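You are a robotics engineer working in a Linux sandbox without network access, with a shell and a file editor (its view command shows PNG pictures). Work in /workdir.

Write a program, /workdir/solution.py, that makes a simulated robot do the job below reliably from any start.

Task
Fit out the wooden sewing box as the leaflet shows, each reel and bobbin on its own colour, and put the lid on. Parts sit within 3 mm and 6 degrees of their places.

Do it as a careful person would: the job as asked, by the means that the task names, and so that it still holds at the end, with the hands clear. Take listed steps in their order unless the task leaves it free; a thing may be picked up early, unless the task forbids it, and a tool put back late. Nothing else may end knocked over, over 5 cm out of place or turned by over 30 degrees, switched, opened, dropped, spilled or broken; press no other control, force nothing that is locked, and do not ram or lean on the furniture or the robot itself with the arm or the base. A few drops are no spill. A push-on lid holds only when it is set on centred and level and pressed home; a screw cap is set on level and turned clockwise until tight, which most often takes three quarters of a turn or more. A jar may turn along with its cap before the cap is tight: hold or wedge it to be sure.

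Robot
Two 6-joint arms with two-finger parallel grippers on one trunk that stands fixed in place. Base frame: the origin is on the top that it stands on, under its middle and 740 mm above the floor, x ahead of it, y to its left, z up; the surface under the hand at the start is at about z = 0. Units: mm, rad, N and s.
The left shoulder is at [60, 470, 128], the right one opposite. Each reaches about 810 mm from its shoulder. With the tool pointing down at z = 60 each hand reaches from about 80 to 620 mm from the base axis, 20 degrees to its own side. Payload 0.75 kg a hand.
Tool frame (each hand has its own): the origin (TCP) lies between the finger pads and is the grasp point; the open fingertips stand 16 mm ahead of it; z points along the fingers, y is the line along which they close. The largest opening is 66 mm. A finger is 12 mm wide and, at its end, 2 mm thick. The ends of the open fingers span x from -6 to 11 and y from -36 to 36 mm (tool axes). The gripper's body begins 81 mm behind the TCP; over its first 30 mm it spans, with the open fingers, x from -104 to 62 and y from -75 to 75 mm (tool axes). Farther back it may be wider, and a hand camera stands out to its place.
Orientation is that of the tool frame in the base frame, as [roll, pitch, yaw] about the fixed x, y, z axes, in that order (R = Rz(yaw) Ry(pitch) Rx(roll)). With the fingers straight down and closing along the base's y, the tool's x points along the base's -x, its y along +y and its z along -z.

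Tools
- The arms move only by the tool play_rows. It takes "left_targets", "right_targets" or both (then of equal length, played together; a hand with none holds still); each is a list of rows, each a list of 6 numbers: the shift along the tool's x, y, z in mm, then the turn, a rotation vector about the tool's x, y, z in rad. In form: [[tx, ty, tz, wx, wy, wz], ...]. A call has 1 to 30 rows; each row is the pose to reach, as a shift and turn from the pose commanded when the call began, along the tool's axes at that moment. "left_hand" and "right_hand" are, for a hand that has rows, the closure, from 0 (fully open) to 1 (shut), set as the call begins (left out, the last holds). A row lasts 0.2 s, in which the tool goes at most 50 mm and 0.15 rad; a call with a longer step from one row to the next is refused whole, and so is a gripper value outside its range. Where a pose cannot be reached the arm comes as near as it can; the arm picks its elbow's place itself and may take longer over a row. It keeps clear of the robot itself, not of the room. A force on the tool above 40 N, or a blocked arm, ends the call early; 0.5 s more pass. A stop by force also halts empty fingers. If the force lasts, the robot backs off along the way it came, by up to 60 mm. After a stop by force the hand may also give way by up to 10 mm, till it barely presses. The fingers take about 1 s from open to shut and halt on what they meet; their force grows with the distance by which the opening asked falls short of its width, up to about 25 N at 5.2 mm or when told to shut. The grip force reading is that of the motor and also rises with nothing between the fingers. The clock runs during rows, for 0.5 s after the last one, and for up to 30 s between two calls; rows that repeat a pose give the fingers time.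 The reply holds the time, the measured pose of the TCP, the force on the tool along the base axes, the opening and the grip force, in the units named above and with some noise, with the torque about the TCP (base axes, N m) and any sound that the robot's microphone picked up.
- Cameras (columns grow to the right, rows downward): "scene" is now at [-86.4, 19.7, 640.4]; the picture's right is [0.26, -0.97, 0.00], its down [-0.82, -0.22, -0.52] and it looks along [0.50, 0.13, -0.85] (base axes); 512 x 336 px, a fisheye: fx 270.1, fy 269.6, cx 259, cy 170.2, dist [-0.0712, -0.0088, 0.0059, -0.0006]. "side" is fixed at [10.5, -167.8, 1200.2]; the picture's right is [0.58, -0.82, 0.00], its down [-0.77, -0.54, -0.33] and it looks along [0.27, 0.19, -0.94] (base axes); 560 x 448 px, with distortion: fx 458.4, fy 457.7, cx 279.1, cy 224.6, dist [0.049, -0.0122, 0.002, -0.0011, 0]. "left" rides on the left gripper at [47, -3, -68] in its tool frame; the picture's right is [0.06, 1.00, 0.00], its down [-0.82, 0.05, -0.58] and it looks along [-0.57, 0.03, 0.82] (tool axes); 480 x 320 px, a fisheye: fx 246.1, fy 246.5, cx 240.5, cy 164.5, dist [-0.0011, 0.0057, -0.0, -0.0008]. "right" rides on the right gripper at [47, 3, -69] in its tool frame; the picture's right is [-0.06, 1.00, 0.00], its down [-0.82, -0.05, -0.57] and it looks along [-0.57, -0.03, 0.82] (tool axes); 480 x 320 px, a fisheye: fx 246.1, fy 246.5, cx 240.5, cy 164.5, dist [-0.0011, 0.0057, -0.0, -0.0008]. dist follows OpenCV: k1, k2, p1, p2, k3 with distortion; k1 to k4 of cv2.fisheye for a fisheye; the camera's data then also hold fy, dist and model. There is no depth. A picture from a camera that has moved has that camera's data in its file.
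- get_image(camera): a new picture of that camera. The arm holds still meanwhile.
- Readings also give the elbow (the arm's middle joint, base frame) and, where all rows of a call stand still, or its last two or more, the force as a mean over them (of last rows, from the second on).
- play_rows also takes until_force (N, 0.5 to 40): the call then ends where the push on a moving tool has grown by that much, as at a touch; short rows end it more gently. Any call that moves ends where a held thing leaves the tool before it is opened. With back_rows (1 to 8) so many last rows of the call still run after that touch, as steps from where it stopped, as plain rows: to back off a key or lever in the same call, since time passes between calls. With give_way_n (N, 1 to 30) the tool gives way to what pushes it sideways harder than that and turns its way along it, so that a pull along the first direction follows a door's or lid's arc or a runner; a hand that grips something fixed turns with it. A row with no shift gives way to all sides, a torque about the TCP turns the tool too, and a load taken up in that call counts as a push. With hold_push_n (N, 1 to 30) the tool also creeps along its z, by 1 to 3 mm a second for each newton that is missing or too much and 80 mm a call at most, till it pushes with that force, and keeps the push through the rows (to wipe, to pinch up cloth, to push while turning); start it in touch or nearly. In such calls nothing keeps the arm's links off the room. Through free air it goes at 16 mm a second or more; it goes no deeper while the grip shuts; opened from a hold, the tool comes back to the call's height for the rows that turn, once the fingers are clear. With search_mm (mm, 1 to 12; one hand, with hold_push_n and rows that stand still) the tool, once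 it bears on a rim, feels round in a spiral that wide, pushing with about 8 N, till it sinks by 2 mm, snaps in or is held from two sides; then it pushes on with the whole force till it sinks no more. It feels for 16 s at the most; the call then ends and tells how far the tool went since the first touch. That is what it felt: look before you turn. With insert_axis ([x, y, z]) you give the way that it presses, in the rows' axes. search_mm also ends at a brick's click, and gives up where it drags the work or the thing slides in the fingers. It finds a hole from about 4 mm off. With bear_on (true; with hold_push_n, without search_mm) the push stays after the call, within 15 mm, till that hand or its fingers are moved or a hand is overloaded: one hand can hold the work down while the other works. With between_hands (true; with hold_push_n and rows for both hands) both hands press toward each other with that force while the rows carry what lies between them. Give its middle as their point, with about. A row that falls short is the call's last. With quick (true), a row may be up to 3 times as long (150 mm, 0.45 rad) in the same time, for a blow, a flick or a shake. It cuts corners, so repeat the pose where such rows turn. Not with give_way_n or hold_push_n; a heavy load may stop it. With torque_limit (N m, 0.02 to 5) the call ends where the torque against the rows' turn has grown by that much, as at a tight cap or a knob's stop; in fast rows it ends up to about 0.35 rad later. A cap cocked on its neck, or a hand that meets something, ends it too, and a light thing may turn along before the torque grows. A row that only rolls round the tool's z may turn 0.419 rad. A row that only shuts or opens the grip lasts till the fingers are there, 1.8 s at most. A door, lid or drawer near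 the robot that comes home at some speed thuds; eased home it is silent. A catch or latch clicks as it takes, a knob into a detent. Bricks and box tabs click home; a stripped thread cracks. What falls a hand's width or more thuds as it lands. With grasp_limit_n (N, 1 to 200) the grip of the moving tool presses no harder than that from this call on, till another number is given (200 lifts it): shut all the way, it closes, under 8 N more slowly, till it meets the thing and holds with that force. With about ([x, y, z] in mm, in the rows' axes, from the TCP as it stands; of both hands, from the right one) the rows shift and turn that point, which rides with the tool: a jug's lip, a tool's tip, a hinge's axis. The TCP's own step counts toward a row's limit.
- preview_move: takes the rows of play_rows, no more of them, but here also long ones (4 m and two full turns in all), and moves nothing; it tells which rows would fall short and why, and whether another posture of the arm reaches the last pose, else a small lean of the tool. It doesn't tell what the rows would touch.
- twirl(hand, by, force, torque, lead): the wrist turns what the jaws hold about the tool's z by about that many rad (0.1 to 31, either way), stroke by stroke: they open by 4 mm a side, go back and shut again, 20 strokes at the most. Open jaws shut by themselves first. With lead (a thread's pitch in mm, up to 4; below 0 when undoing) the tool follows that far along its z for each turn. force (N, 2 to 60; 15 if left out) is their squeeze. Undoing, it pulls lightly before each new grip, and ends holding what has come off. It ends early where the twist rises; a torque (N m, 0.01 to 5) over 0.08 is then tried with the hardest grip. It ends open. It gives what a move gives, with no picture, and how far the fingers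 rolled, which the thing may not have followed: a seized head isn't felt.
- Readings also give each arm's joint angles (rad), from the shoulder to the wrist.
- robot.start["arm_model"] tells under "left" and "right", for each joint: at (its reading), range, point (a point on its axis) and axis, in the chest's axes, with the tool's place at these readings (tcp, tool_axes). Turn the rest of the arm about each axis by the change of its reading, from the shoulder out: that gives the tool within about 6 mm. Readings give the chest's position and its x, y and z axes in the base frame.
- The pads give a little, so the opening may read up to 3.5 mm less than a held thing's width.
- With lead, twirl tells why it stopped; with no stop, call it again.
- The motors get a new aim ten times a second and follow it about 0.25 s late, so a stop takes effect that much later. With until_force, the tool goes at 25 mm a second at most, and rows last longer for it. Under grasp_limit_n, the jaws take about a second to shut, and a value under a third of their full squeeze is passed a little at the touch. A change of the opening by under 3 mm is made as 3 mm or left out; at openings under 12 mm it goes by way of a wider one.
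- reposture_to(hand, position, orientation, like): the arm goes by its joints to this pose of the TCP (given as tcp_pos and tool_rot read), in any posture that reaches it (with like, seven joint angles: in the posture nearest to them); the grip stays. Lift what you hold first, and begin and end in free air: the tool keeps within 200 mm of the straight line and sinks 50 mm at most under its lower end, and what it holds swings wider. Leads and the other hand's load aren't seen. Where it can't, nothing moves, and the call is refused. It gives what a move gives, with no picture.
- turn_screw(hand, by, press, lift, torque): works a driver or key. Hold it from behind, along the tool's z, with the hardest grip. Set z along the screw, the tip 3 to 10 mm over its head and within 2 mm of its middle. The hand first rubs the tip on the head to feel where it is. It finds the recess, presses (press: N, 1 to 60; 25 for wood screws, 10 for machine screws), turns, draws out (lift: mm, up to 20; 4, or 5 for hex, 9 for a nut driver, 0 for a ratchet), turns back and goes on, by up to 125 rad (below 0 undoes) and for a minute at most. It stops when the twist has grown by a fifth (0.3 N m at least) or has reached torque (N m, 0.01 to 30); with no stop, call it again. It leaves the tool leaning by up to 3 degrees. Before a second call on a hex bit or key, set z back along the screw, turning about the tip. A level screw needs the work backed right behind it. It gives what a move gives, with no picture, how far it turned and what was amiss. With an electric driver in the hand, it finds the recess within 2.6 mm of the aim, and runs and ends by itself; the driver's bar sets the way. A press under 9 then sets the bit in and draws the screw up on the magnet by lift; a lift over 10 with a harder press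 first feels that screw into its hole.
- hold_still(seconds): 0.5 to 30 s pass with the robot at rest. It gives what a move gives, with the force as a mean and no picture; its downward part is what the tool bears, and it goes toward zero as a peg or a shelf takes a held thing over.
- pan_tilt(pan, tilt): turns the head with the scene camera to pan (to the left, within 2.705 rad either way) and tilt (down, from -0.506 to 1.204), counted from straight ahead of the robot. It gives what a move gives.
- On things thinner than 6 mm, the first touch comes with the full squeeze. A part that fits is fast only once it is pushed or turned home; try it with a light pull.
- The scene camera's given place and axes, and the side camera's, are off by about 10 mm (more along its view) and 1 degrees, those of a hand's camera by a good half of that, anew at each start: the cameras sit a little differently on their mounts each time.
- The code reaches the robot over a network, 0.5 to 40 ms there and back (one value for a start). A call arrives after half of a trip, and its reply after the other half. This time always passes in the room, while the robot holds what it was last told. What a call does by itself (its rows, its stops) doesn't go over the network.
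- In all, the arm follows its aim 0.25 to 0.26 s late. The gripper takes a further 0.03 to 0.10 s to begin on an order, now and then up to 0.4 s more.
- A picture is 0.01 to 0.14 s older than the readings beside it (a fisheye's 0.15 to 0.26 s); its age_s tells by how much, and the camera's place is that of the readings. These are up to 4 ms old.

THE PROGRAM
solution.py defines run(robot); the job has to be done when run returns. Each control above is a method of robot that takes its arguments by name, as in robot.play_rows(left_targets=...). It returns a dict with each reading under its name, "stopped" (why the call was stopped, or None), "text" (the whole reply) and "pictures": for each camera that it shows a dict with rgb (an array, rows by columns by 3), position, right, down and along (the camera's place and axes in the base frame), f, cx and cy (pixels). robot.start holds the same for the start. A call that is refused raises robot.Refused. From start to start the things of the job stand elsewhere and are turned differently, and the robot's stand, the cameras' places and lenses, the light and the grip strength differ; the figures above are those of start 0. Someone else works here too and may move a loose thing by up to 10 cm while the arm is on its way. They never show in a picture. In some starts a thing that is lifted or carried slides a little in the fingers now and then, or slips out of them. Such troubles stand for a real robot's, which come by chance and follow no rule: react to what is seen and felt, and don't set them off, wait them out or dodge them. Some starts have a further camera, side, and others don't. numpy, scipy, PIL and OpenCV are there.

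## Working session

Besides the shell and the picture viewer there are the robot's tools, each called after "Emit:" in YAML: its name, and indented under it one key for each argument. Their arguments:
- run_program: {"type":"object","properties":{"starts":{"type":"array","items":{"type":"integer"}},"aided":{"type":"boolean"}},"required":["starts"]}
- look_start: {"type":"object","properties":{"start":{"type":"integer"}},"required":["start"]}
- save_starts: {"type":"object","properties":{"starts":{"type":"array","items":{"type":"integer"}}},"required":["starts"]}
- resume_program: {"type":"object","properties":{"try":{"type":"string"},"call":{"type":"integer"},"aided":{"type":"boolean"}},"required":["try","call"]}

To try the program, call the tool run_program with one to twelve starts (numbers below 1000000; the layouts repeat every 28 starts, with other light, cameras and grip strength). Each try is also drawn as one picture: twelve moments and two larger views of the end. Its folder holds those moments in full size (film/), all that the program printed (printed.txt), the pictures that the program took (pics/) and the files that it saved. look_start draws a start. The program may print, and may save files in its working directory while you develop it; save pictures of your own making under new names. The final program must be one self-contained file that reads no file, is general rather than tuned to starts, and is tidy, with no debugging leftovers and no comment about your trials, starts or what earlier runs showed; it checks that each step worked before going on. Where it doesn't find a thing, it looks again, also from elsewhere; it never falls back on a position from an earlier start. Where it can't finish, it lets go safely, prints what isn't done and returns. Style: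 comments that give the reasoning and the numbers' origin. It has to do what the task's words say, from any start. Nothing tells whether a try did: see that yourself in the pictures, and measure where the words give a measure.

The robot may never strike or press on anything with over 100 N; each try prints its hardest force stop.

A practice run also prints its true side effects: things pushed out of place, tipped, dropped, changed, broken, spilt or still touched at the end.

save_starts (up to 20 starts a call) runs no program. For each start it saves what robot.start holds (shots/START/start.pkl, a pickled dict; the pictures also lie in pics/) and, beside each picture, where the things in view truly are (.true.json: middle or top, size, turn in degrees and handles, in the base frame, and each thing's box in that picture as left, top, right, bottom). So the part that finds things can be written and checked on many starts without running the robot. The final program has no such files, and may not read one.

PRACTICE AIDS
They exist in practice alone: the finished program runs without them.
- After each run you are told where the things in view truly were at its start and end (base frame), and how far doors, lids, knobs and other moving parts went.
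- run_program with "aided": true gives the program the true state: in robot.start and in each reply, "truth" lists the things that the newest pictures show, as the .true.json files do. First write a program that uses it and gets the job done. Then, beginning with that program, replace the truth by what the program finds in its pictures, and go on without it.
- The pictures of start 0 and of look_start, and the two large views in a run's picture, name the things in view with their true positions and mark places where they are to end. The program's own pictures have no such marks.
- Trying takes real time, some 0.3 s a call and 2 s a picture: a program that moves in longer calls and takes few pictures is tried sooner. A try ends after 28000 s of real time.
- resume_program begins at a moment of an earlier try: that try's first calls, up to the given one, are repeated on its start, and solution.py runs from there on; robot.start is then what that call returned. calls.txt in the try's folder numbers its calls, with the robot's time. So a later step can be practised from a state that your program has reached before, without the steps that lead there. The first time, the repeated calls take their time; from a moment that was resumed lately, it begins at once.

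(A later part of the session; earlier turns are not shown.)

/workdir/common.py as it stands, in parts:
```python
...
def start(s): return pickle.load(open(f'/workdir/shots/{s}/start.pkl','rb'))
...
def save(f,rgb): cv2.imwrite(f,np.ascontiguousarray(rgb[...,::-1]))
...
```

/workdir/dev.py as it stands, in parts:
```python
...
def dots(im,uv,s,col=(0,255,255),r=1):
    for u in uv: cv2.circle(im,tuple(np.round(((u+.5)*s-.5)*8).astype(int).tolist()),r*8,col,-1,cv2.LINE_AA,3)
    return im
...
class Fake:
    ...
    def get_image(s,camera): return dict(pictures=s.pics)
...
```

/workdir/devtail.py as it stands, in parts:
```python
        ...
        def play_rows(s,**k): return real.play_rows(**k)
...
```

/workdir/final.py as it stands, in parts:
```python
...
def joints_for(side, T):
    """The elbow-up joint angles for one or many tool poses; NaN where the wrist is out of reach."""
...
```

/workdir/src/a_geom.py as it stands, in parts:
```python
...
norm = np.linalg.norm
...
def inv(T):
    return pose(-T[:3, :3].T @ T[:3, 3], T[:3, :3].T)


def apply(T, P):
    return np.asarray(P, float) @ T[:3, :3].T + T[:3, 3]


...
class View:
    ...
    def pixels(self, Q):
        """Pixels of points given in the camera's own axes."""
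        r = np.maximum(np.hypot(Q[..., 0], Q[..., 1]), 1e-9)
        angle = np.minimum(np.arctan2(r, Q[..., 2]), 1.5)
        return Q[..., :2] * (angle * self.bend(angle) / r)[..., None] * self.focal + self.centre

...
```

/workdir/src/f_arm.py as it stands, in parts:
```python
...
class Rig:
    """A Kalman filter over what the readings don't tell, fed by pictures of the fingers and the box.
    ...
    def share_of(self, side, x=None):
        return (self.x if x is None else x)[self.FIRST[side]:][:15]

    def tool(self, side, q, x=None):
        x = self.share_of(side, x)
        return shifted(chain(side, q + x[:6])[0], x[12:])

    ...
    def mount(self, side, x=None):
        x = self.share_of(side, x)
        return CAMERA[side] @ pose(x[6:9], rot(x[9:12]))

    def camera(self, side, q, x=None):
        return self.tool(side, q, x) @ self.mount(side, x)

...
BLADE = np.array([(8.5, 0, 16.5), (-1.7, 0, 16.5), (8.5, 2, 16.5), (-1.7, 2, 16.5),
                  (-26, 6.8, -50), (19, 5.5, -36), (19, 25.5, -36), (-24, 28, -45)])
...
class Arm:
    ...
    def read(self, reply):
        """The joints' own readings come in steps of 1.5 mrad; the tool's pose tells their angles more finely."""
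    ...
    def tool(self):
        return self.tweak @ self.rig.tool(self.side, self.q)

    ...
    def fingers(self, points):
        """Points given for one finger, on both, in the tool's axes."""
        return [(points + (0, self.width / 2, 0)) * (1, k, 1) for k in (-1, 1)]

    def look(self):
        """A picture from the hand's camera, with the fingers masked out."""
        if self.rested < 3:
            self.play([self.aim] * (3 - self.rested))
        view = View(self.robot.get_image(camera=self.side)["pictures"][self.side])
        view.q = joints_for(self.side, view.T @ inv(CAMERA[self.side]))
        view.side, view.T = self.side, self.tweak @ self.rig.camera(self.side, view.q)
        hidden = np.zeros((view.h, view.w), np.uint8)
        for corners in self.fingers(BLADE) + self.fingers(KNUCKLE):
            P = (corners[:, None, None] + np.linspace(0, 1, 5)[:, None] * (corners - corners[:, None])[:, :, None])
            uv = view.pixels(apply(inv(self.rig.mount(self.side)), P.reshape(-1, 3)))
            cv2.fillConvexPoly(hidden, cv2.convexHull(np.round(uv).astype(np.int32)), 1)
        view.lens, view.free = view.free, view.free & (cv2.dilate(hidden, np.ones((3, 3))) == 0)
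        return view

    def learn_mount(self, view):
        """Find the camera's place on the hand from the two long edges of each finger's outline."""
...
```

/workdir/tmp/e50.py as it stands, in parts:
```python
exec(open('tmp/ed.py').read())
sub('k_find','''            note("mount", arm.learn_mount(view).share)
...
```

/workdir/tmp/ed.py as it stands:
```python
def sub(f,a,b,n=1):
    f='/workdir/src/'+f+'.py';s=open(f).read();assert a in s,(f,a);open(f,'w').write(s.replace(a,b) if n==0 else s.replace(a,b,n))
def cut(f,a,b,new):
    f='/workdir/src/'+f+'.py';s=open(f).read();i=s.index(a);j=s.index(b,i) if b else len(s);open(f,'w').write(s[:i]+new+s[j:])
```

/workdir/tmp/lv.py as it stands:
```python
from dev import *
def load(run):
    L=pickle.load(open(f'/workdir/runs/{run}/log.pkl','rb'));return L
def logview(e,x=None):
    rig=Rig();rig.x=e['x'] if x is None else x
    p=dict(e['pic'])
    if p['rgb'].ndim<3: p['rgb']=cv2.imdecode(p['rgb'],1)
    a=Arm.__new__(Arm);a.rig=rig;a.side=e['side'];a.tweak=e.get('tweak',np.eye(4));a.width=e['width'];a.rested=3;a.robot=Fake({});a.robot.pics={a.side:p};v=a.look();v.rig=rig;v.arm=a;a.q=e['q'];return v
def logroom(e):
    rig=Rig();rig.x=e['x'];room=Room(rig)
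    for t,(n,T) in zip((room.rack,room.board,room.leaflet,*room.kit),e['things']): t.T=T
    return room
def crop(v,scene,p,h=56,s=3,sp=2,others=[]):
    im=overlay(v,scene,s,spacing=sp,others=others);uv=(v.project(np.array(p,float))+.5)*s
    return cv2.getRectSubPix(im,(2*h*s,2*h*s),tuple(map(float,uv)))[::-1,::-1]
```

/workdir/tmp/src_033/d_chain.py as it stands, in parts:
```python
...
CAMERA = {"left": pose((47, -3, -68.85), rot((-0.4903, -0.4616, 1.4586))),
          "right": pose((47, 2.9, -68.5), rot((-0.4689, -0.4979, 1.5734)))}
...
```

```bash
cd /workdir; awk '/== lid/{c++} c>=1' runs/034_start96/notes.txt | grep -v "check \|large \|over " | cut -c1-120 | head -42; echo; awk '/== short divider/{c++} c>=1' runs/034_start96/notes.txt | grep -v "check \|large \|over " | cut -c1-140 | head -48
cat > tmp/t5.py <<'E'
exec(open('tmp/lv.py').read())
np.set_printoptions(precision=1,suppress=True)
import glob
for d in sorted(glob.glob('runs/034*')):
    x=load(d[5:])['log'][30]['x'];print(d,x[6:9],x[9:12]*1000,x[21:24],x[12:15])
E
./py tmp/t5.py
```

```text
341 == lid right seat 3.26 [ 318.3 -397.     0. ] 0.00
342 refit lid 410 0.98 [-0.2  1.5  1. ]
343 refit lid 337 0.88 [ 0.4 -0.3 -0.2]
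343 grasp [ 0.2 -0.4  0.3] 26.90
344 load 277 0.89 0.89 [-0.2  0.4 -0.3  0.2 -0.5 -0. ] w 26.90
344 spin 0.01 [0.]
345 load 250 0.76 0.76 [ 0.3 -0.  -0.1  0.   0.1 -0.1] w 26.90
346 helper None
347 helper 0.58
349 load 906 0.74 0.74 [ 0.4 -2.  -3.2 -0.  -0.4  0. ] w 26.90
349 arrive [(453, (0.66))]
351 load 884 0.79 0.79 [ 2.3  0.2 -0.1 -0.1  0.6 -0.1] w 26.90
351 off [ 1.2 -2.  13. ] [-1.1 -0.6 -0.2] [ 0.  -1.   1.3]
353 load 772 0.83 0.83 [ 0.3  0.4 -0.3 -0.1  0.4  0.5] w 26.90
353 off [0.5 0.  2.6] [-0.2 -0.  -0.5] [-0.1 -1.4  2.2]
353 off [0.5 0.  2.6] [-0.2 -0.  -0.5] [-0.1 -1.4  2.2]
355 load 724 0.83 0.83 [ 0.2  0.2 -0.2  0.3  0.3  0.1] w 26.90
355 off [-0.7  0.1  2. ] [-0.1 -0.1 -0.3] [-3.1 -2.9 12.2]
357 load 764 0.83 0.83 [-0.2 -0.4 -0.3  0.3  0.2  0.2] w 26.90
357 off [ 0.3 -0.5  2.3] [-0.2 -0.1 -0.3] [2.3 8.  1.1]
359 load 867 0.82 0.82 [ 0.5  0.  -0.1  0.   0.   0.1] w 26.90
359 off [-0.9 -0.   6.1] [-0.   0.2 -0.2] [ 2.   5.9 -1.7]
361 load 871 0.80 0.80 [-0.3 -0.4  0.3  0.1 -0.2  0.1] w 26.90
361 off [ 1.3 -1.  11.7] [-0.2 -0.1 -0.2] [ 4.5 10.4 -2.2]
363 load 877 0.81 0.81 [ 0.1  0.3 -0.4 -0.   0.2 -0.1] w 26.90
363 off [ 0.2  0.6 14.2] [ 0.   0.2 -0. ] [ 1.   4.7 -1.5]
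365 load 874 0.81 0.81 [-0.1 -0.   0.4  0.  -0.2  0.1] w 26.90
365 off [ 0.8 -1.  14.8] [-0.2 -0.  -0.1] [ 3.5  9.4 -1.8]
367 load 871 0.80 0.80 [ 0.1  0.1 -0.4  0.   0.2 -0. ] w 26.90
367 off [-0.1  0.9 14.8] [0.4 0.5 0.2] [ 1.1  2.4 -1.1]
369 load 876 0.81 0.81 [-0.1  0.   0.3 -0.  -0.1 -0. ] w 26.90
369 off [ 1.5 -0.8 14.2] [ 0.  -0.4 -0.2] [0.8 0.7 1. ]
371 load 731 0.81 0.81 [ 0.2  0.1 -0.4  0.3  0.3  0.4] w 26.90
371 off [-0.5 -0.2  2.6] [-0.3 -0.2 -0.4] [-1.6 -1.3  5.2]
371 off [-0.5 -0.2  2.6] [-0.3 -0.2 -0.4] [-1.6 -1.3  5.2]
373 load 714 0.81 0.81 [ 0.2  0.  -0.1  0.1  0.4  0.4] w 26.90
373 off [-0.9  0.2  2. ] [-0.  -0.1 -0.3] [-4.3 -4.5 12.2]
375 load 802 0.84 0.84 [-0.2 -0.2 -0.2  0.1  0.1  0.2] w 26.90
375 off [ 0.4 -0.4  2.3] [-0.2 -0.2 -0.4] [3.7 9.2 0.4]
377 load 841 0.82 0.82 [ 0.3  0.  -0.1  0.  -0.2  0. ] w 26.90
377 off [-0.7  0.2  5.3] [-0.   0.5 -0.3] [ 3.   7.7 -1. ]
379 load 869 0.82 0.82 [-0.1 -0.   0.2  0.2 -0.2  0.1] w 26.90

 37 == short divider right hand 5.27 [ 247.9 -144.3    8. ] 0.00
 38 refit short divider 48 1.00 [ 0.9 -2.   0.4]
 39 refit short divider 92 0.57 [-1.2  0.1 -0.4]
 39 grasp [ 0.1 -0.8  0. ] 3.10
 39 TROUBLE stopped in row 5 (right hand): the held thing left the tool; the commanded pose is now the measured one
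 43 fallen 0.74 (array([ 254. , -146.9,   -3. ]), (0.00990665897631088))
 43 == short divider right hand 9.27 [ 254.  -146.9   -3. ] 0.01
 44 refit short divider 48 0.85 [ 0.1 -0.3  0.7]
 45 refit short divider 53 0.36 [-0.7  1.7  1.7]
 45 grasp [-0.4 -0.2 -2.1] 3.10
 46 load 25 0.60 0.89 [-0.1  0.1 -3.1 -0.   5.1  0.1] w 3.10
 46 stands [(166, (0.94)), (166, (0.93))]
 47 load 15 0.73 0.73 [-0.   0.1 -0.1  0.1  0.1 -0.1] w 3.10
 48 refit short divider 43 0.35 [-0.  -0.8  0. ]
 49 refit short divider 49 0.31 [ 0.6 -0.9 -0. ]
 50 refit short divider 69 0.35 [ 0.6 -1.  -0. ]
 50 TROUBLE the other hand can't take the short divider
 51 load 14 0.57 0.79 [ 1.8 -0.  -2.4  0.4  0.3 -0.1] w 3.10
 52 load 13 0.77 0.77 [-0.   0.1  0.  -0.2  0.   0.1] w 3.10
 53 refit short divider 42 0.38 [ 1.  -0.6  0. ]
 54 refit short divider 81 0.25 [ 0.1 -0.1  0.1]
 54 grasp [-0.5  0.1  0.6] 3.10
 55 load 65 0.20 0.58 [ -2.5  -0.5  -4.1  -0.3 -11.3  -0.1] w 3.10
 55 spin 0.88 [0.9]
 56 load 63 0.37 0.72 [-0.3  0.5 -0.2 -0.3  0.6  0.1] w 3.10
 57 helper 0.78
 59 load 202 0.64 0.64 [-0.9  0.3 -4.3  0.5  4.8  0.1] w 3.10
 59 arrive [(1367, (0.84)), (956, (0.78))]
 61 load 211 0.60 0.60 [-0.4  0.2  0.5 -0.2 -0.4  0.2] w 3.10
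 61 off [-1.7  0.1 60.4] [-0.1  0.6 -0.3] [-0.1 -0.9  2.4]
 63 load 212 0.69 0.69 [-0.4 -0.3 -0.1  0.4 -0.5  0.2] w 3.10
 63 off [ 1.   0.2 48.1] [ 0.3  0.1 -0.1] [3.  2.4 2.3]
 65 load 198 0.66 0.66 [-0.1 -0.   0.   0.1 -0.   0.2] w 3.10
 65 off [ 0.6  0.1 38.1] [0.2 0.  0.1] [ 5.1 -1.6  3.9]
 65 off [ 0.6  0.1 38.1] [0.2 0.  0.1] [ 5.1 -1.6  3.9]
 67 load 136 0.78 0.78 [ 0.2  0.2 -0.  -0.1 -0.2 -0.3] w 3.10
 67 off [ 1.  -1.   2.3] [-0.4 -0.2  0. ] [ 2.   3.7 15. ]
 69 load 145 0.80 0.80 [-0.  -0.2 -0.2  0.1 -0.1  0.1] w 3.10
 69 off [ 1.2 -1.   4.3] [-0.3  0.   0. ] [ 2.7 -0.9  0.3]
 71 load 155 0.79 0.79 [ 0.   0.   0.1 -0.1  0.  -0.1] w 3.10
 71 off [ 1.  -0.6  9.8] [-0.8 -0.4 -0. ] [ 3.5 -1.6 -2.6]
 73 load 129 0.77 0.77 [-0.3  0.1  0.1 -0.  -0.2  0. ] w 3.10
 73 off [ 0.8 -1.2  2.1] [-0.8 -0.2 -0. ] [ 7.3 -1.2 12.7]
 75 load 204 0.64 0.64 [ 0.4 -0.  -0.3 -0.1  0.1 -0.1] w 3.10
 75 off [ 2.3  0.3 62.6] [ 0.1 -0.1  0.4] [ 0.7 -0.2  2.4]
 77 load 212 0.71 0.71 [-0.1 -0.1  0.2  0.1  0.   0.2] w 3.10
 77 off [ 0.9 -0.1 47. ] [-0.1 -0.4 -0.1] [ 5.2 -0.4  4.4]
 79 load 200 0.65 0.65 [-0.  -0.   0.1  0.1 -0.2  0.1] w 3.10
runs/034_start100 [-3.4  0.8 13.2] [3.8 7.5 7.5] [2.  7.2 8. ] [-0.1  1.7  0. ]
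runs/034_start102 [0.1 3.1 3.2] [-4.9  4.2 -9.1] [ 4.4 -5.8 -0.1] [0.2 1.7 1.5]
runs/034_start103 [1.6 0.9 5. ] [-4.5  8.6 -2.4] [-2.6  4.8 14.7] [ 0.  -0.1  0.2]
runs/034_start105 [ 0.8 -1.2 -9.6] [11.1 -4.8 -8.9] [2.9 5.5 4.1] [ 0.   1.3 -0.9]
runs/034_start107 [ 3.4 -8.5  2.3] [11.2 -3.8  1.6] [-0.2 -4.   2.8] [ 0.  -1.2  1.1]
runs/034_start108 [-6.2 -5.1 -0.4] [ 1.2 -2.   1.9] [ 0.8 -2.  -2.4] [-0.2  0.6  0.9]
runs/034_start109 [ 0.   0.2 -5.1] [-1.9  4.5  5.4] [3.1 3.8 4.6] [-0.1  1.4  2.5]
runs/034_start110 [ 3.6 -1.9 -2.5] [4.7 4.4 2.1] [-2.4 -0.5  4.4] [0.5 3.3 0.6]
runs/034_start111 [  1.5   5.3 -14.6] [-10.2   7.5  -5.3] [-4.4  1.6  6.3] [-0.5 -1.8  0.2]
runs/034_start96 [ -2.   -4.3 -14.6] [ -5.4   1.1 -13.5] [ 3.6 -0.7 -3.2] [0.2 2.2 1.8]
runs/034_start98 [6.  7.6 2.6] [-2.6 -3.1  1.4] [ 7.6 -0.3 10.9] [-0.  -0.   1.5]
runs/034_start99 [ 2.6 -6.6  7.3] [ -4.4 -32.4  19.7] [ 1.4 -1.7  0.2] [0. 0. 4.]
```

```bash
cd /workdir; cat > tmp/t1.py <<'E'
exec(open('tmp/lv.py').read())
L=load(sys.argv[1])['log']
for i in map(int,sys.argv[3:]):
    print(i,L[i]['side'],[(t['name'][:5],t['centre'],t['yaw'],t['tilt']) for t in L[i]['truth'] if any(k in t['name'] for k in sys.argv[2].split(','))])
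E
./py tmp/t1.py 034_start96 divider 36 38 39 40 42 44 45 46 47 54; ./py tmp/n2.py 034_start96 38 39 41 46; grep -n "^ 3[5-9]" runs/034_start96/notes.txt | cut -c1-150
```

```text
36 right [('long ', [378.0, 55.0, 32.0], -80.0, 0), ('short', [251.0, -178.0, 30.0], 1.0, 0), ('short', [250.0, -146.0, 30.0], 1.0, 0)]
38 right [('long ', [378.0, 55.0, 32.0], -80.0, 0), ('short', [251.0, -178.0, 30.0], 1.0, 0), ('short', [250.0, -146.0, 30.0], 1.0, 0)]
39 right [('long ', [378.0, 55.0, 32.0], -80.0, 0), ('short', [250.0, -180.0, 30.0], 1.0, 0), ('short', [256.0, -148.0, 30.0], 1.0, 0)]
40 right [('long ', [378.0, 55.0, 32.0], -80.0, 0), ('short', [250.0, -180.0, 30.0], 1.0, 0), ('short', [256.0, -148.0, 30.0], 1.0, 0)]
42 right [('long ', [378.0, 55.0, 32.0], -80.0, 0), ('short', [250.0, -180.0, 30.0], 1.0, 0), ('short', [256.0, -148.0, 30.0], 1.0, 0)]
44 right [('long ', [378.0, 55.0, 32.0], -80.0, 0), ('short', [250.0, -180.0, 30.0], 1.0, 0), ('short', [256.0, -148.0, 30.0], 1.0, 0)]
45 right [('long ', [378.0, 55.0, 32.0], -80.0, 0), ('short', [250.0, -179.0, 30.0], 1.0, 0), ('short', [258.0, -147.0, 111.0], 1.0, 1)]
46 right [('long ', [378.0, 55.0, 32.0], -80.0, 0), ('short', [250.0, -179.0, 30.0], 1.0, 0), ('short', [334.0, -3.0, 126.0], -90.0, 5)]
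47 left [('long ', [378.0, 55.0, 32.0], -80.0, 0), ('short', [250.0, -179.0, 30.0], 1.0, 0), ('short', [333.0, -3.0, 126.0], -90.0, 5)]
54 left [('long ', [378.0, 55.0, 32.0], -80.0, 0), ('short', [250.0, -179.0, 30.0], 1.0, 0), ('short', [333.0, 1.0, 126.0], -90.0, 6)]
38 right short divider (302, np.float64(0.97))
39 right short divider None
41 right short divider (521, np.float64(0.8))
46 right short divider (329, np.float64(0.97))
101: 36 load 219 0.83 0.83 [-0.1 -0.2  0.1  0.1 -0.   0. ] w 3.10
102: 36 off [-1.2  0.3 -0.5] [ 0.3  0.1 -0. ] [-0.5  1.   9.7]
103: 36 attempts 1
104: 37 sits long divider 1 208 0.69 0.57 0.37 0.40 1.23
105: 37 == short divider right hand 5.27 [ 247.9 -144.3    8. ] 0.00
106: 38 check tape measure 0.89 0.90
107: 38 refit short divider 48 1.00 [ 0.9 -2.   0.4]
108: 39 refit short divider 92 0.57 [-1.2  0.1 -0.4]
109: 39 grasp [ 0.1 -0.8  0. ] 3.10
110: 39 TROUBLE stopped in row 5 (right hand): the held thing left the tool; the commanded pose is now the measured one
```

View /workdir/tmp/o.png

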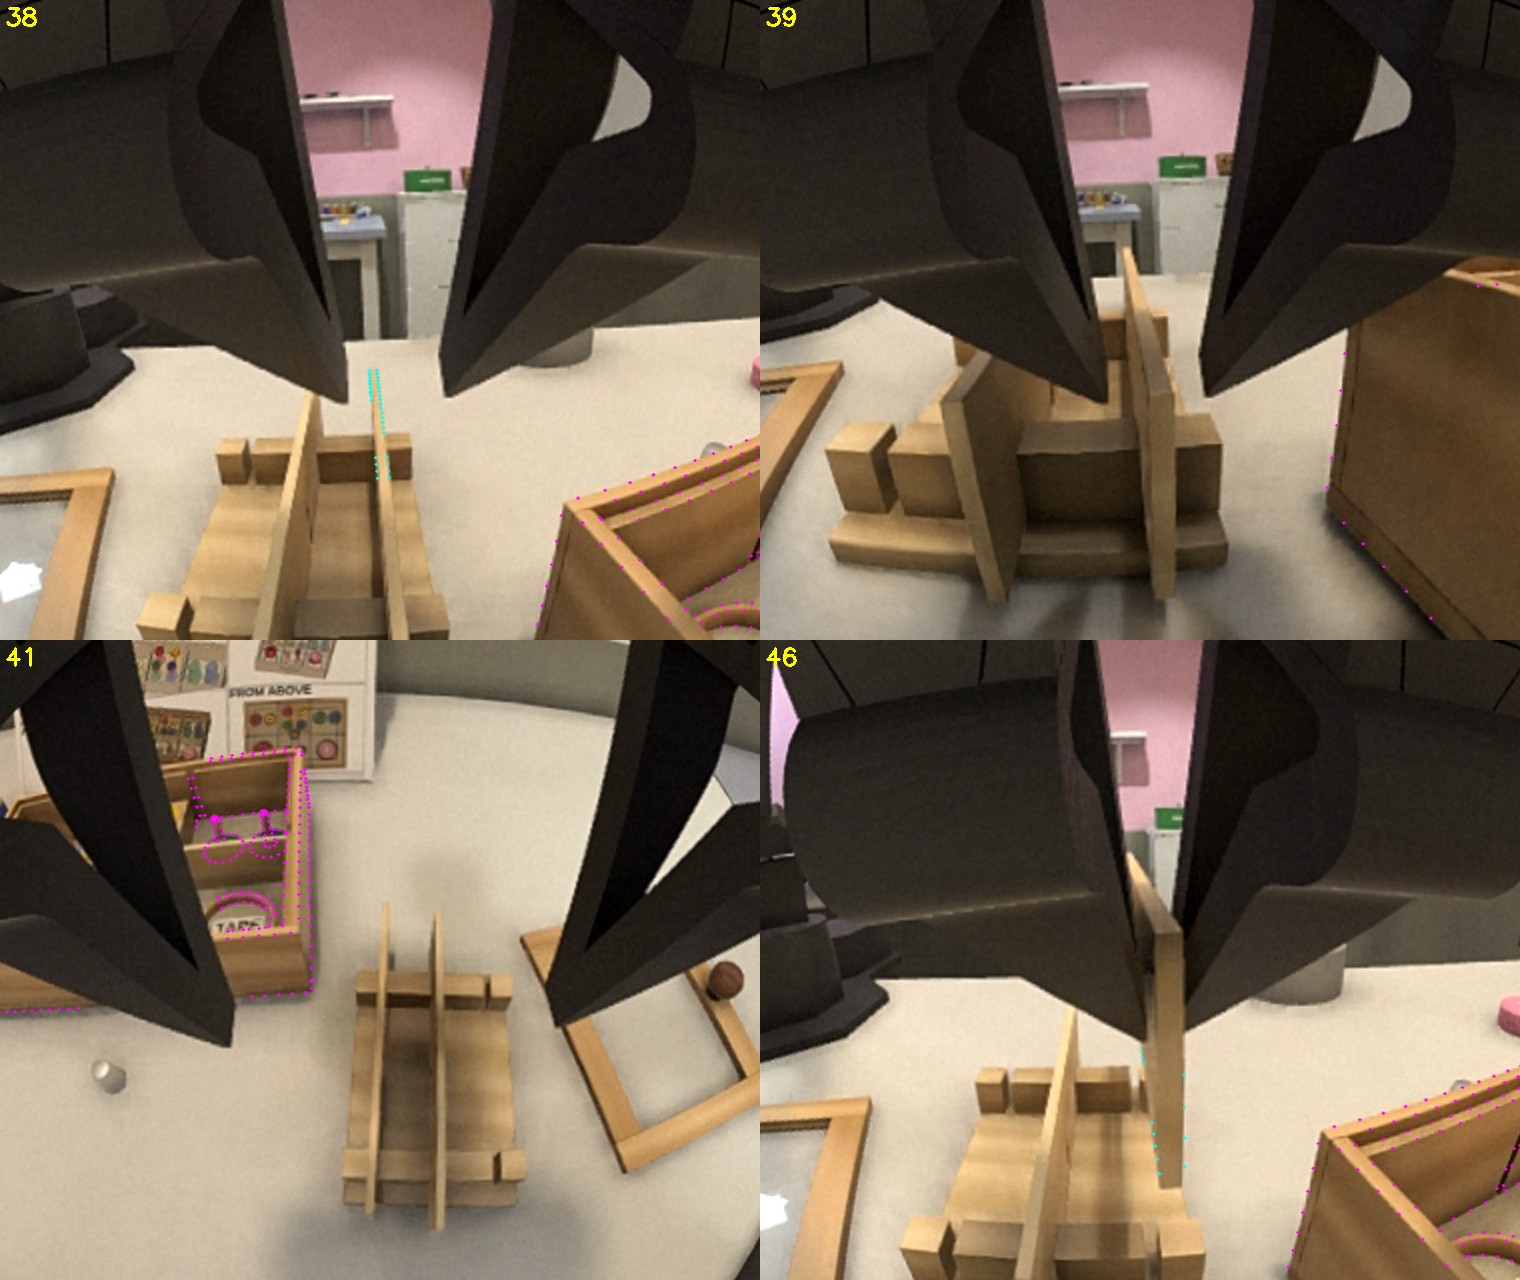

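```bash
cd /workdir; awk '/get_image/{c++} c>=39 && c<=41' runs/034_start96/calls.txt | tr '\n' ';'; echo; grep -n "TROUBLE" runs/030*/notes.txt | grep -i "left the tool\|slipped"; cat explib2.py | head -30
```

```text
147 193.3 s get_image;148 194.8 s play_rows;149 196.1 s play_rows;150 196.1 s get_image;151 196.9 s play_rows;152 197.6 s play_rows;153 198.4 s play_rows;154 199.1 s play_rows;155 199.8 s play_rows;156 200.8 s play_rows;157 201.5 s play_rows;158 203.2 s play_rows;159 203.9 s reposture_to;160 204.7 s reposture_to;161 205.4 s play_rows;162 206.1 s play_rows;163 209.9 s play_rows;164 209.9 s get_image;165 214.2 s play_rows;
import pickle
np.set_printoptions(suppress=True,linewidth=170,precision=2)
def rpy(r): return Rotation.from_euler('xyz',r).as_matrix()
DOWN=np.diag([-1.,1,-1])
def down(yaw=0,pitch=0,roll=0): return rot([0,0,yaw])@rot([0,pitch,0])@rot([roll,0,0])@DOWN
LOG=[]
class A:
    def __init__(s,robot,side):
        s.r=robot;s.side=side;s.K=Kin(robot.start,side);s.take(robot.start);s.C=s.T.copy();s.qc=s.q.copy()
    def take(s,o):
        s.o=o;s.T=Tof(o,s.side);s.q=s.K.ik(s.T,qof(o,s.side))
    def repost(s,T):
        o=s.r.reposture_to(hand=s.side,position=T[:3,3].tolist(),orientation=Rotation.from_matrix(T[:3,:3]).as_euler('xyz').tolist());s.take(o);s.C=T;s.qc=s.K.ik(T,s.q);return o
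    def play(s,Ts,**kw):
        rows=[np.r_[(inv(s.C)@T)[:3,3],rotvec(inv(s.C)@T)].tolist() for T in Ts]
        o=s.r.play_rows(**{s.side+'_targets':rows},**kw);s.take(o);s.C=Ts[-1];s.qc=s.K.ik(s.C,s.q);return o
    def qplay(s,qs,**kw): return s.play([s.K.fk(q) for q in qs],**kw)
    def go(s,T,hand=None,st=35,**kw):
        d=gap(T,s.C);n=int(max(1,np.ceil(norm(d[:3])/st),np.ceil(norm(d[3:])/.14)));Ts=[step(s.C,d*(i+1)/n) for i in range(n)]
        if hand is not None:kw[s.side+'_hand']=hand
        for i in range(0,n,30):o=s.play(Ts[i:i+30],**kw)
        if norm(gap(s.T,T)[:3])>20 or o['stopped']: print('FAR',T[:3,3],gap(s.T,T),o['text'])
        return o
    def grip(s,h,**kw): return s.play([s.C],**{s.side+'_hand':h},**kw)
    def snap(s,tag=None):
        o=s.r.get_image(camera=s.side)
        LOG.append(dict(side=s.side,pic=o['pictures'][s.side],o={k:v for k,v in s.o.items() if k not in('pictures','truth','arm_model')},tag=tag,truth=o.get('truth')))
```

```bash
cd /workdir; cat > solution.py <<'E'
import numpy as np
from scipy.spatial.transform import Rotation
def run(robot):
    R=Rotation.from_euler('xyz',robot.start['right_tool_rot']).as_matrix()
    print(robot.start['right_tcp_pos'],robot.start['right_tool_rot'])
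    for k in range(10):
        o=robot.play_rows(right_targets=[list(R.T@[0,0,8.])+[0,0,0]])
        p=robot.get_image(camera='scene')
        print(o['right_tcp_pos'],o['right_force'],o['right_grip_width'],o['stopped'],[(t['centre'],t['yaw'],t['tilt']) for t in p['truth'] if 'short' in t['name']])
E
```

```text
(no output)
```

Emit:
resume_program:
  try: "034_start96"
  call: 157
  aided: true

```text
start 96: the program ran to its end; ended at 209 s after 20 calls; force stops 0; side effects: divider is still touched; picture: runs/035_start96/film.png
truly, at the start (base frame, mm): wooden sewing box middle [378.0, 55.0, 34.0], turned -80.0 degrees; long divider middle [252.0, -209.0, 30.0], turned 2.0 degrees; short divider middle [251.0, -177.0, 30.0], turned 2.0 degrees; short divider middle [250.0, -145.0, 30.0], turned 2.0 degrees; red cotton reel middle [136.0, 296.0, 22.0], turned -18.0 degrees; red plastic bobbin middle [354.0, 265.0, 21.0], turned -90.0 degrees; blue cotton reel middle [477.0, 286.0, 22.0], turned -166.0 degrees; blue plastic bobbin middle [354.0, 445.0, 21.0], turned -90.0 degrees; green cotton reel middle [312.0, 388.0, 30.0], turned -17.0 degrees; green plastic bobbin middle [354.0, 385.0, 21.0], turned -90.0 degrees; yellow cotton reel middle [568.0, 481.0, 22.0], turned 117.0 degrees; yellow plastic bobbin middle [354.0, 325.0, 21.0], turned -90.0 degrees; pincushion middle [518.0, 360.0, 18.0], turned 150.0 degrees; round tape measure middle [135.0, 171.0, 11.0], turned 57.0 degrees; silver thimble middle [229.0, 25.0, 11.0], turned 106.0 degrees; needle case middle [203.0, 486.0, 25.0], turned -54.0 degrees
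truly, at the end (base frame, mm): wooden sewing box middle [378.0, 55.0, 34.0], turned -80.0 degrees; long divider middle [378.0, 55.0, 32.0], turned -80.0 degrees; short divider middle [250.0, -181.0, 30.0], turned 2.0 degrees; short divider middle [251.0, -151.0, 96.0], turned 2.0 degrees; red cotton reel middle [136.0, 296.0, 22.0], turned -18.0 degrees; red plastic bobbin middle [354.0, 265.0, 21.0], turned -90.0 degrees; blue cotton reel middle [477.0, 286.0, 22.0], turned -166.0 degrees; blue plastic bobbin middle [354.0, 445.0, 21.0], turned -90.0 degrees; green cotton reel middle [312.0, 388.0, 30.0], turned -17.0 degrees; green plastic bobbin middle [354.0, 385.0, 21.0], turned -90.0 degrees; yellow cotton reel middle [568.0, 481.0, 22.0], turned 117.0 degrees; yellow plastic bobbin middle [354.0, 325.0, 21.0], turned -90.0 degrees; pincushion middle [518.0, 360.0, 18.0], turned 150.0 degrees; round tape measure middle [135.0, 171.0, 11.0], turned 57.0 degrees; silver thimble middle [229.0, 25.0, 11.0], turned 106.0 degrees; needle case middle [203.0, 486.0, 25.0], turned -54.0 degrees
[319.8, -147.0, 48.0] [-3.123, 0.67, 0.064]
[318.6, -147.8, 51.1] [0.8, 1.8, -4.4] 3.1 None [([250.0, -180.0, 30.0], 2.0, 0), ([248.0, -149.0, 34.0], 2.0, 2)]
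[318.6, -148.1, 59.4] [0.8, 1.9, -4.7] 3.1 None [([250.0, -180.0, 30.0], 2.0, 0), ([249.0, -149.0, 42.0], 2.0, 2)]
[319.2, -148.2, 67.1] [-0.2, 1.1, -4.4] 3.1 None [([250.0, -180.0, 30.0], 2.0, 0), ([251.0, -149.0, 40.0], 2.0, 3)]
[318.6, -148.5, 75.2] [0.2, 0.1, -4.3] 3.1 None [([250.0, -180.0, 30.0], 2.0, 0), ([250.0, -149.0, 48.0], 2.0, 3)]
[318.9, -148.5, 83.0] [1.1, 0.9, -4.3] 3.1 None [([250.0, -181.0, 30.0], 2.0, 0), ([251.0, -150.0, 56.0], 2.0, 3)]
[318.4, -149.0, 90.3] [-0.1, 0.7, -4.3] 3.1 None [([250.0, -181.0, 30.0], 2.0, 0), ([250.0, -150.0, 63.0], 2.0, 3)]
[318.8, -148.9, 98.2] [-0.6, 0.8, -3.6] 3.1 None [([250.0, -181.0, 30.0], 2.0, 0), ([250.0, -151.0, 71.0], 2.0, 3)]
[319.2, -148.5, 107.3] [-0.3, 0.7, -5.1] 3.1 None [([250.0, -181.0, 30.0], 2.0, 0), ([251.0, -150.0, 80.0], 2.0, 3)]
[319.1, -148.6, 115.9] [-0.1, 0.6, -4.1] 3.1 None [([250.0, -181.0, 30.0], 2.0, 0), ([251.0, -151.0, 89.0], 2.0, 3)]
[319.2, -149.0, 123.7] [0.9, 0.3, -3.9] 3.1 None [([250.0, -181.0, 30.0], 2.0, 0), ([251.0, -151.0, 96.0], 2.0, 3)]
```

```bash
cd /workdir; cat > tmp/t6.py <<'E'
exec(open('tmp/lv.py').read())
import glob
np.set_printoptions(precision=0,suppress=True)
# true slides: truth centre in the tool frame, for consecutive holder pictures
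for d in sorted(glob.glob('runs/03[014]*')):
    try: L=load(d[5:])['log']
    except Exception: continue
    out=[];last=None;n=0
    for i,e in enumerate(L):
        if not e['held'] or not e['truth']: continue
        key=e['held'].split();rig=Rig();rig.x=e['x'];T=e['tweak']@rig.tool(e['side'],e['q'])
        h=22 if 'div' in e['held'] or 'reel' in e['held'] else {'bobbin':6,'measure':10.5,'case':25,'thimble':11,'pincushion':17,'lid':18}[key[-1]]
        c=[np.array(t['centre']) for t in e['truth'] if all(k in t['name'] for k in key)]
        if not c: continue
        m=apply(T@e['hold'],(0,0,h));c=min(c,key=lambda c:norm(c-m))
        if e['held']!=last: n+=1;last=e['held']
        if c[2]-m[2]<-4.5: out.append('%d:%s#%d %s'%(i,e['held'],n,c-m))
    print(d[5:],out[:4])
E
./py tmp/t6.py
```

```text
030_start33 []
030_start5 []
030_start61 []
030_start81 []
030_start82 ['71:short divider#2 [ -1.  -4. -11.]']
030_start83 []
030_start85 ['71:short divider#2 [-7. -4. -6.]']
030_start86 []
030_start91 []
030_start92 []
030_start93 []
030_start95 ['52:short divider#2 [-3. -4. -5.]', '53:short divider#2 [-4. -1. -6.]', '55:short divider#2 [-4. -0. -6.]']
031_start82 ['27:long divider#1 [-1.  1. -7.]']
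031_start85 ['67:short divider#2 [-7. -4. -6.]']
031_start92 []
031_start95 []
034_start100 ['23:long divider#1 [-4. -3. -6.]', '43:short divider#2 [-5. -1. -5.]', '172:thimble#13 [-3. -5. -5.]']
034_start102 []
034_start103 []
034_start105 []
034_start107 []
034_start108 ['37:short divider#2 [-0. -0. -6.]', '39:short divider#2 [-0.  0. -5.]']
034_start109 []
034_start110 []
034_start111 ['86:yellow reel#3 [-4. -3. -5.]', '92:green reel#4 [-6. -3. -6.]', '93:green reel#4 [-6. -3. -5.]', '98:blue reel#5 [-6. -3. -5.]']
034_start96 ['334:pincushion#14 [ 6.  0. -5.]']
034_start98 ['143:short divider#2 [ 4.  2. -6.]', '144:short divider#2 [ 2.  2. -7.]', '145:short divider#2 [ 3.  1. -6.]']
034_start99 ['209:short divider#2 [-0. -2. -5.]']
```

```bash
cd /workdir; cat > tmp/e51.py <<'E'
exec(open('tmp/ed.py').read())
sub('f_arm','''        view.q = joints_for(self.side, view.T @ inv(CAMERA[self.side]))
        view.side, view.T = self.side, self.tweak @ self.rig.camera(self.side, view.q)
''','''        view.q, view.T = self.q, self.tweak @ self.rig.camera(self.side, self.q)
''')
E
python tmp/e51.py; grep -n "\.side" src/*.py | grep "view\.side\|v\.side"; sed -i "s/a.rested=3;a.robot=Fake/a.q=e['q'];a.rested=3;a.robot=Fake/" tmp/lv.py
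grep -n "mount\|calibrate\|==\|TROUBLE\|attempts" runs/034_start99/notes.txt | cut -c1-130 | head -60;  awk '/== short divider/{c++} c>=1' runs/034_start99/notes.txt | grep -v "check \|large \|over " | cut -c1-120 | head -50
```

```text
6:  3 calibrate left (1762, (0.85), 2)
7:  4 calibrate left (1982, (0.83), 70)
8:  5 calibrate left (1945, (0.87), 85)
9:  5 calibrate left None
10:  6 calibrate left (1832, (0.84), 83)
11:  7 calibrate left (1804, (0.84), 78)
12:  8 calibrate right (1807, (0.83), 1)
13:  9 calibrate right (1888, (0.86), 3)
14: 10 calibrate right (1916, (0.82), 12)
15: 11 calibrate right (1628, (0.81), 0)
16: 12 calibrate right (1733, (0.85), 2)
17: 13 calibrate right (1772, (0.83), 6)
64: 23 == long divider right seat 4.78 [ 278.2 -204.4    8. ] 0.00
92: 42 attempts 2
94: 43 == short divider right hand 5.33 [ 276.  -141.4    8. ] 0.00
178:110 TROUBLE the short divider would not go in
255:175 TROUBLE the short divider would not go in
258:176 TROUBLE there is no room for the hand as it holds the short divider
261:177 TROUBLE there is no room for the hand as it holds the short divider
265:180 == short divider left seat 5.15 [140.  20.   0.] 0.00
295:203 attempts 3
301:204 == short divider right seat 7.72 [ 275.3 -173.5    8. ] 0.00
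322:219 attempts 1
327:222 == yellow reel left seat 0.70 [479.1  73.2  -0.1] 0.05
341:227 attempts 1
343:228 == green reel left seat 1.87 [459.2 514.9   0. ] 0.02
357:233 attempts 1
372:237 == blue reel left table 7.21 [167.7 346.   12.9] 1.61
385:245 == blue reel left table 11.06 [143.5 222.   14.6] 1.63
390:248 == blue reel left table 14.74 [143.2 221.7  14.3] 1.63
398:253 == blue reel left seat 2.84 [140.4 197.5   0.3] 0.02
411:258 attempts 1
426:262 == red reel left table 13.31 [438.8 290.4  13.7] 1.61
442:270 == red reel left seat 0.59 [142.8 262.3  -0. ] 0.02
457:275 attempts 1
459:276 == yellow bobbin left seat 9.85 [344.2 319.1   7.9] 0.01
473:281 attempts 1
475:282 == green bobbin left seat 2.98 [337.8 372.8  14.1] 0.01
490:287 attempts 1
493:289 == blue bobbin left seat 3.86 [331.2 435.4  14.4] 0.03
507:294 attempts 1
509:295 == red bobbin left seat 3.61 [335.9 257.3  14.7] 0.03
523:300 attempts 1
526:302 == tape measure left seat 13.62 [227.5 243.5   8.2] 0.01
535:307 calibrate right (1184, (0.82), 0)
536:308 calibrate right (1299, (0.83), 0)
537:309 calibrate right (1450, (0.78), 1)
546:311 attempts 1
550:313 == needle case left seat 0.29 [502.  306.1  -0.6] 0.00
564:318 attempts 1
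570:323 == thimble left seat 0.86 [490.6 212.6  -0.1] 0.01
579:328 calibrate right (1106, (0.76), 0)
580:329 calibrate right (1210, (0.82), 1)
581:330 calibrate right (1344, (0.76), 1)
590:332 attempts 1
600:333 == pincushion left table 13.11 [174.7 556.3   0.7] 0.02
605:333 == pincushion left table 14.16 [174.7 556.3   0.7] 0.02
607:334 TROUBLE the arm was held back
608:334 == pincushion left table 13.98 [173.5 556.    1.5] 0.02
610:335 TROUBLE the arm was held back
 43 == short divider right hand 5.33 [ 276.  -141.4    8. ] 0.00
 44 refit short divider 89 0.88 [ 0.5 -0.1  0.3]
 45 refit short divider 84 0.62 [ 0.1 -0.1 -1. ]
 45 grasp [-0.6  0.1 -0. ] 3.00
 46 load 73 0.34 0.61 [-0.9 -0.3 -0.9  1.2  4.  -0. ] w 3.00
 46 stands [(209, (0.78)), (210, (0.78))]
 47 load 36 0.61 0.61 [ 0.   0.2  0.  -0.9 -0.   0.2] w 3.00
 48 refit short divider 114 0.37 [ 4.2 -1.2  0. ]
 49 refit short divider 39 0.26 [1.5 1.  1.4]
 49 grasp [-1.8 -1.2 -3.4] 3.00
 50 load 37 0.24 0.24 [0.  0.7 0.  0.2 0.1 0.2] w 3.00
 50 spin 0.45 [0.5]
 51 load 47 0.09 0.67 [-0.1  0.8 -1.7  1.4 -4.5  0.4] w 3.00
 52 helper 0.81
 54 load 257 0.53 0.53 [-2.5  0.4  2.5 -1.3 -0.1 -0.6] w 3.00
 54 arrive [(1239, (0.82)), (976, (0.82))]
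 56 load 224 0.58 0.58 [-0.8  0.1 -0.1  0.  -0.1  0.1] w 3.00
 56 off [-2.1 -0.5 63.9] [-0.2  0.  -0.1] [ 0.8 -1.   3.4]
 58 load 182 0.41 0.41 [-0.  -0.7 -0.1 -0.5 -0.2  0.3] w 3.00
 58 off [ 0.2  0.6 48. ] [-0.7  0.1 -0.4] [ 2.7 -1.2  4. ]
 60 load 187 0.62 0.62 [ 1.5  0.3 -0.9  0.4  3.8 -0.3] w 3.00
 60 off [ 1.5  0.1 41.8] [-0.  -4.1  0.1] [0.5 1.3 8.4]
 62 load 260 0.58 0.58 [ 0.7  0.4 -0.2 -0.   0.3 -0. ] w 3.00
 62 off [ 1.9 -2.4 66.8] [-0.4 -0.2  0.2] [ 4.  -7.4  0.1]
 64 load 243 0.66 0.66 [-0.8  0.1 -0.4  0.1 -0.   0. ] w 3.00
 64 off [-0.1 -1.5 61.4] [-0.6 -0.4 -0.2] [ 1.4 -4.7  0.6]
 66 load 204 0.71 0.71 [ 0.3 -0.1  0.2 -0.1  0.  -0.1] w 3.00
 66 off [ 1.3 -1.2 64.5] [-0.4 -0.1  0.1] [ 0.5 -1.   3.9]
 68 load 271 0.50 0.50 [ 2.1 -0.1 -0.1 -0.   1.   0.2] w 3.00
 68 off [ 2.   0.6 46.7] [ 0.1 -1.2 -0.1] [ 0.   2.9 -0.9]
 70 load 263 0.57 0.57 [-0.1  0.  -0.7  0.1  1.9 -0. ] w 3.00
 70 off [ 2.1  0.3 43.8] [-0.2 -3.1 -0. ] [ 4.2 -2.1  7.4]
 72 load 276 0.60 0.60 [-0.6  0.3 -0.3 -0.1  0.1 -0. ] w 3.00
 72 off [-0.1 -0.9 63. ] [-0.  -0.2 -0.1] [ 6.  -9.2 -0.2]
 74 load 217 0.63 0.63 [-0.2 -0.  -0.1 -0.  -0.2 -0. ] w 3.00
 74 off [-0.2 -0.6 59.1] [-0.7 -0.1 -0.1] [ 2.5 -2.6  1.9]
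 76 load 195 0.71 0.71 [ 0.5 -0.1  0.1  0.2  0.3  0. ] w 3.00
 76 off [ 1.3  0.8 64.3] [ 0.  -0.4  0.3] [ 1.4 -0.8  2.9]
 78 load 273 0.50 0.50 [ 0.3 -0.  -0.5 -0.1  1.2 -0.1] w 3.00
 78 off [ 0.7  0.8 46.6] [-0.2 -1.4 -0. ] [ 3.  -2.   4.3]
 80 load 189 0.63 0.63 [ 1.7 -0.2 -0.8  0.1  2.8  0. ] w 3.00
 80 off [ 1.8  0.5 43.4] [-0.2 -3.3  0.2] [-0.5  3.1  5.3]
 82 load 235 0.65 0.65 [-0.4  0.1 -0.2 -0.1  0.  -0. ] w 3.00
 82 off [ 0.6 -2.  61.5] [-0.3 -0.1  0.1] [-2.1  1.6  0.6]
 84 load 186 0.60 0.60 [ 0.2 -0.1 -0.3  0.   0.5  0. ] w 3.00
 84 off [ 0.2  0.2 47.3] [-0.1 -0.4 -0.1] [ 1.8 -2.3  4.5]
 86 load 186 0.68 0.68 [ 1.2 -0.1 -1.   0.   2.8 -0. ] w 3.00
 86 off [ 1.8  0.3 43.8] [-0.4 -3.2 -0. ] [ 1.2 -1.3  4.7]
 88 load 208 0.70 0.70 [-0.5  0.2 -0.2 -0.1  0.3  0.1] w 3.00
 88 off [-0.7 -1.6 63.7] [-0.3 -0.4  0. ] [ 1.4 -1.6  3. ]
```

```bash
cd /workdir; grep -h "calibrate" runs/03[04]*/notes.txt | sed 's/.*, //; s/)//' | grep -v None | sort -n | awk '{a[NR]=$1} END{print NR,a[int(NR*.5)],a[int(NR*.9)],a[int(NR*.97)],a[NR]}'; for d in runs/03[0-4]*; do echo $d $(grep -h "calibrate" $d/notes.txt | head -12| sed 's/.*, //; s/)//;s/.*None/-/'); done | awk '{m=0; for(i=2;i<=NF;i++) if($i+0>m)m=$i+0; if(m>20)print}'
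cat > tmp/t7.py <<'E'
exec(open('tmp/lv.py').read())
np.set_printoptions(precision=1,suppress=True)
L=load(sys.argv[1])['log'];side=sys.argv[2]
e=L[0 if side=='left' else 1];v=logview(e,np.zeros(33));a=v.arm;a.learn_mount(v);x=a.rig.share_of(side);print('mount',x[6:9],x[9:12]*1000)
im=big(np.clip(v.rgb*1.3,0,255).astype(np.uint8),2)
for c in a.fingers(BLADE)+a.fingers(np.array([(-1.9, 0.05, 16), (-12.85, 3.1, -14),(8.4, 2.1, 16), (14.3, 15.5, -14)])): dots(im,v.pixels(apply(inv(a.rig.mount(side)),c)),2)
save('tmp/o.png',im[::-1,::-1])
for i in range(2,13):
    x=L[i]['x'];s=Rig().share_of(side,x);print(i,L[i]['side'],s[:6]*1000,s[6:9],s[9:12]*1000,s[12:],x[30:32],'%.1f'%(x[32]*57.3),[(t['centre'],t['yaw']) for t in L[i]['truth'] if 'box' in t['name']])
E
./py tmp/t7.py 034_start99 left
```

```text
284 2 6 23 85
runs/032_start4 3 60 71 - 84 80 2 4 2 0 3 1
runs/033_start4 3 61 70 - 85 78 2 5 2 1 1 1
runs/034_start111 8 23 43 - 52 54 7 4 9 5 4 2
runs/034_start98 1 7 12 - 28 29 3 3 1 4 1 3
runs/034_start99 2 70 85 - 83 78 1 3 12 0 2 6
mount [-3.4 -3.7 -0.8] [-0.4 -2.   0.9]
2 left [0. 0. 0. 0. 0. 0.] [-0.2 -6.3  8.6] [-0.5 -3.2 23. ] [0. 0. 0.] [336.  48.] -90.0 [([339.0, 39.0, 34.0], -88.0)]
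3 left [  1.8 -12.7  -7.4  -8.6  23.4  -3.9] [-0.2 -6.2  8.6] [-0.  -3.5 22.9] [-0.   0.1  0.4] [336.8  36.1] -90.7 [([339.0, 39.0, 34.0], -88.0)]
4 left [ -1.4  -6.  -13.7  15.2  24.5 -64.2] [ 1.4 -6.4  8.5] [ -3.7 -21.3  20.7] [-0.1  0.1  0.6] [343.3  44.1] -88.0 [([339.0, 39.0, 34.0], -88.0)]
5 left [ -0.7  -4.2 -17.3  19.2  31.2 -47.4] [ 2.2 -6.4  8.4] [ -3.9 -30.5  19.7] [-0.   0.   0.8] [340.5  37.8] -89.4 [([339.0, 39.0, 34.0], -88.0)]
6 left [ -0.7  -6.2 -14.7  19.5  31.  -48. ] [ 2.3 -6.4  8.4] [ -4.3 -30.6  19.6] [-0.   0.   0.7] [340.   46.1] -89.3 [([339.0, 39.0, 34.0], -88.0)]
7 right [ -0.4  -6.2 -14.6  20.1  31.6 -40.9] [ 2.4 -6.4  8.4] [ -4.3 -31.9  19.5] [-0.   0.   0.7] [337.3  39.4] -89.6 [([339.0, 39.0, 34.0], -88.0)]
8 right [  1.6  -6.1 -14.7  20.1  31.6 -39.9] [ 2.4 -6.4  8.4] [ -4.3 -31.9  19.5] [ 0.1 -0.   0.7] [338.4  39.9] -89.5 [([339.0, 39.0, 34.0], -88.0)]
9 right [  5.7  -5.8 -15.2  20.2  31.7 -46.3] [ 2.4 -6.4  8.4] [ -4.2 -31.9  19.5] [ 0.1 -0.2  0.8] [340.3  40.6] -88.9 [([339.0, 39.0, 34.0], -88.0)]
10 right [  6.   -5.2 -15.9  20.4  32.  -54.8] [ 2.4 -6.4  8.4] [ -4.2 -31.9  19.5] [ 0.  -0.6  0.8] [340.7  39.8] -88.4 [([339.0, 39.0, 34.0], -88.0)]
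11 right [  6.   -5.3 -15.9  20.4  32.  -54.6] [ 2.4 -6.4  8.4] [ -4.2 -31.9  19.5] [ 0.  -0.6  0.8] [340.7  39.9] -88.4 [([339.0, 39.0, 34.0], -88.0)]
12 right [  5.9  -5.2 -16.   20.4  32.  -55.3] [ 2.4 -6.4  8.4] [ -4.2 -31.9  19.5] [ 0.  -0.6  0.8] [340.7  39.8] -88.4 [([339.0, 39.0, 34.0], -88.0)]
```

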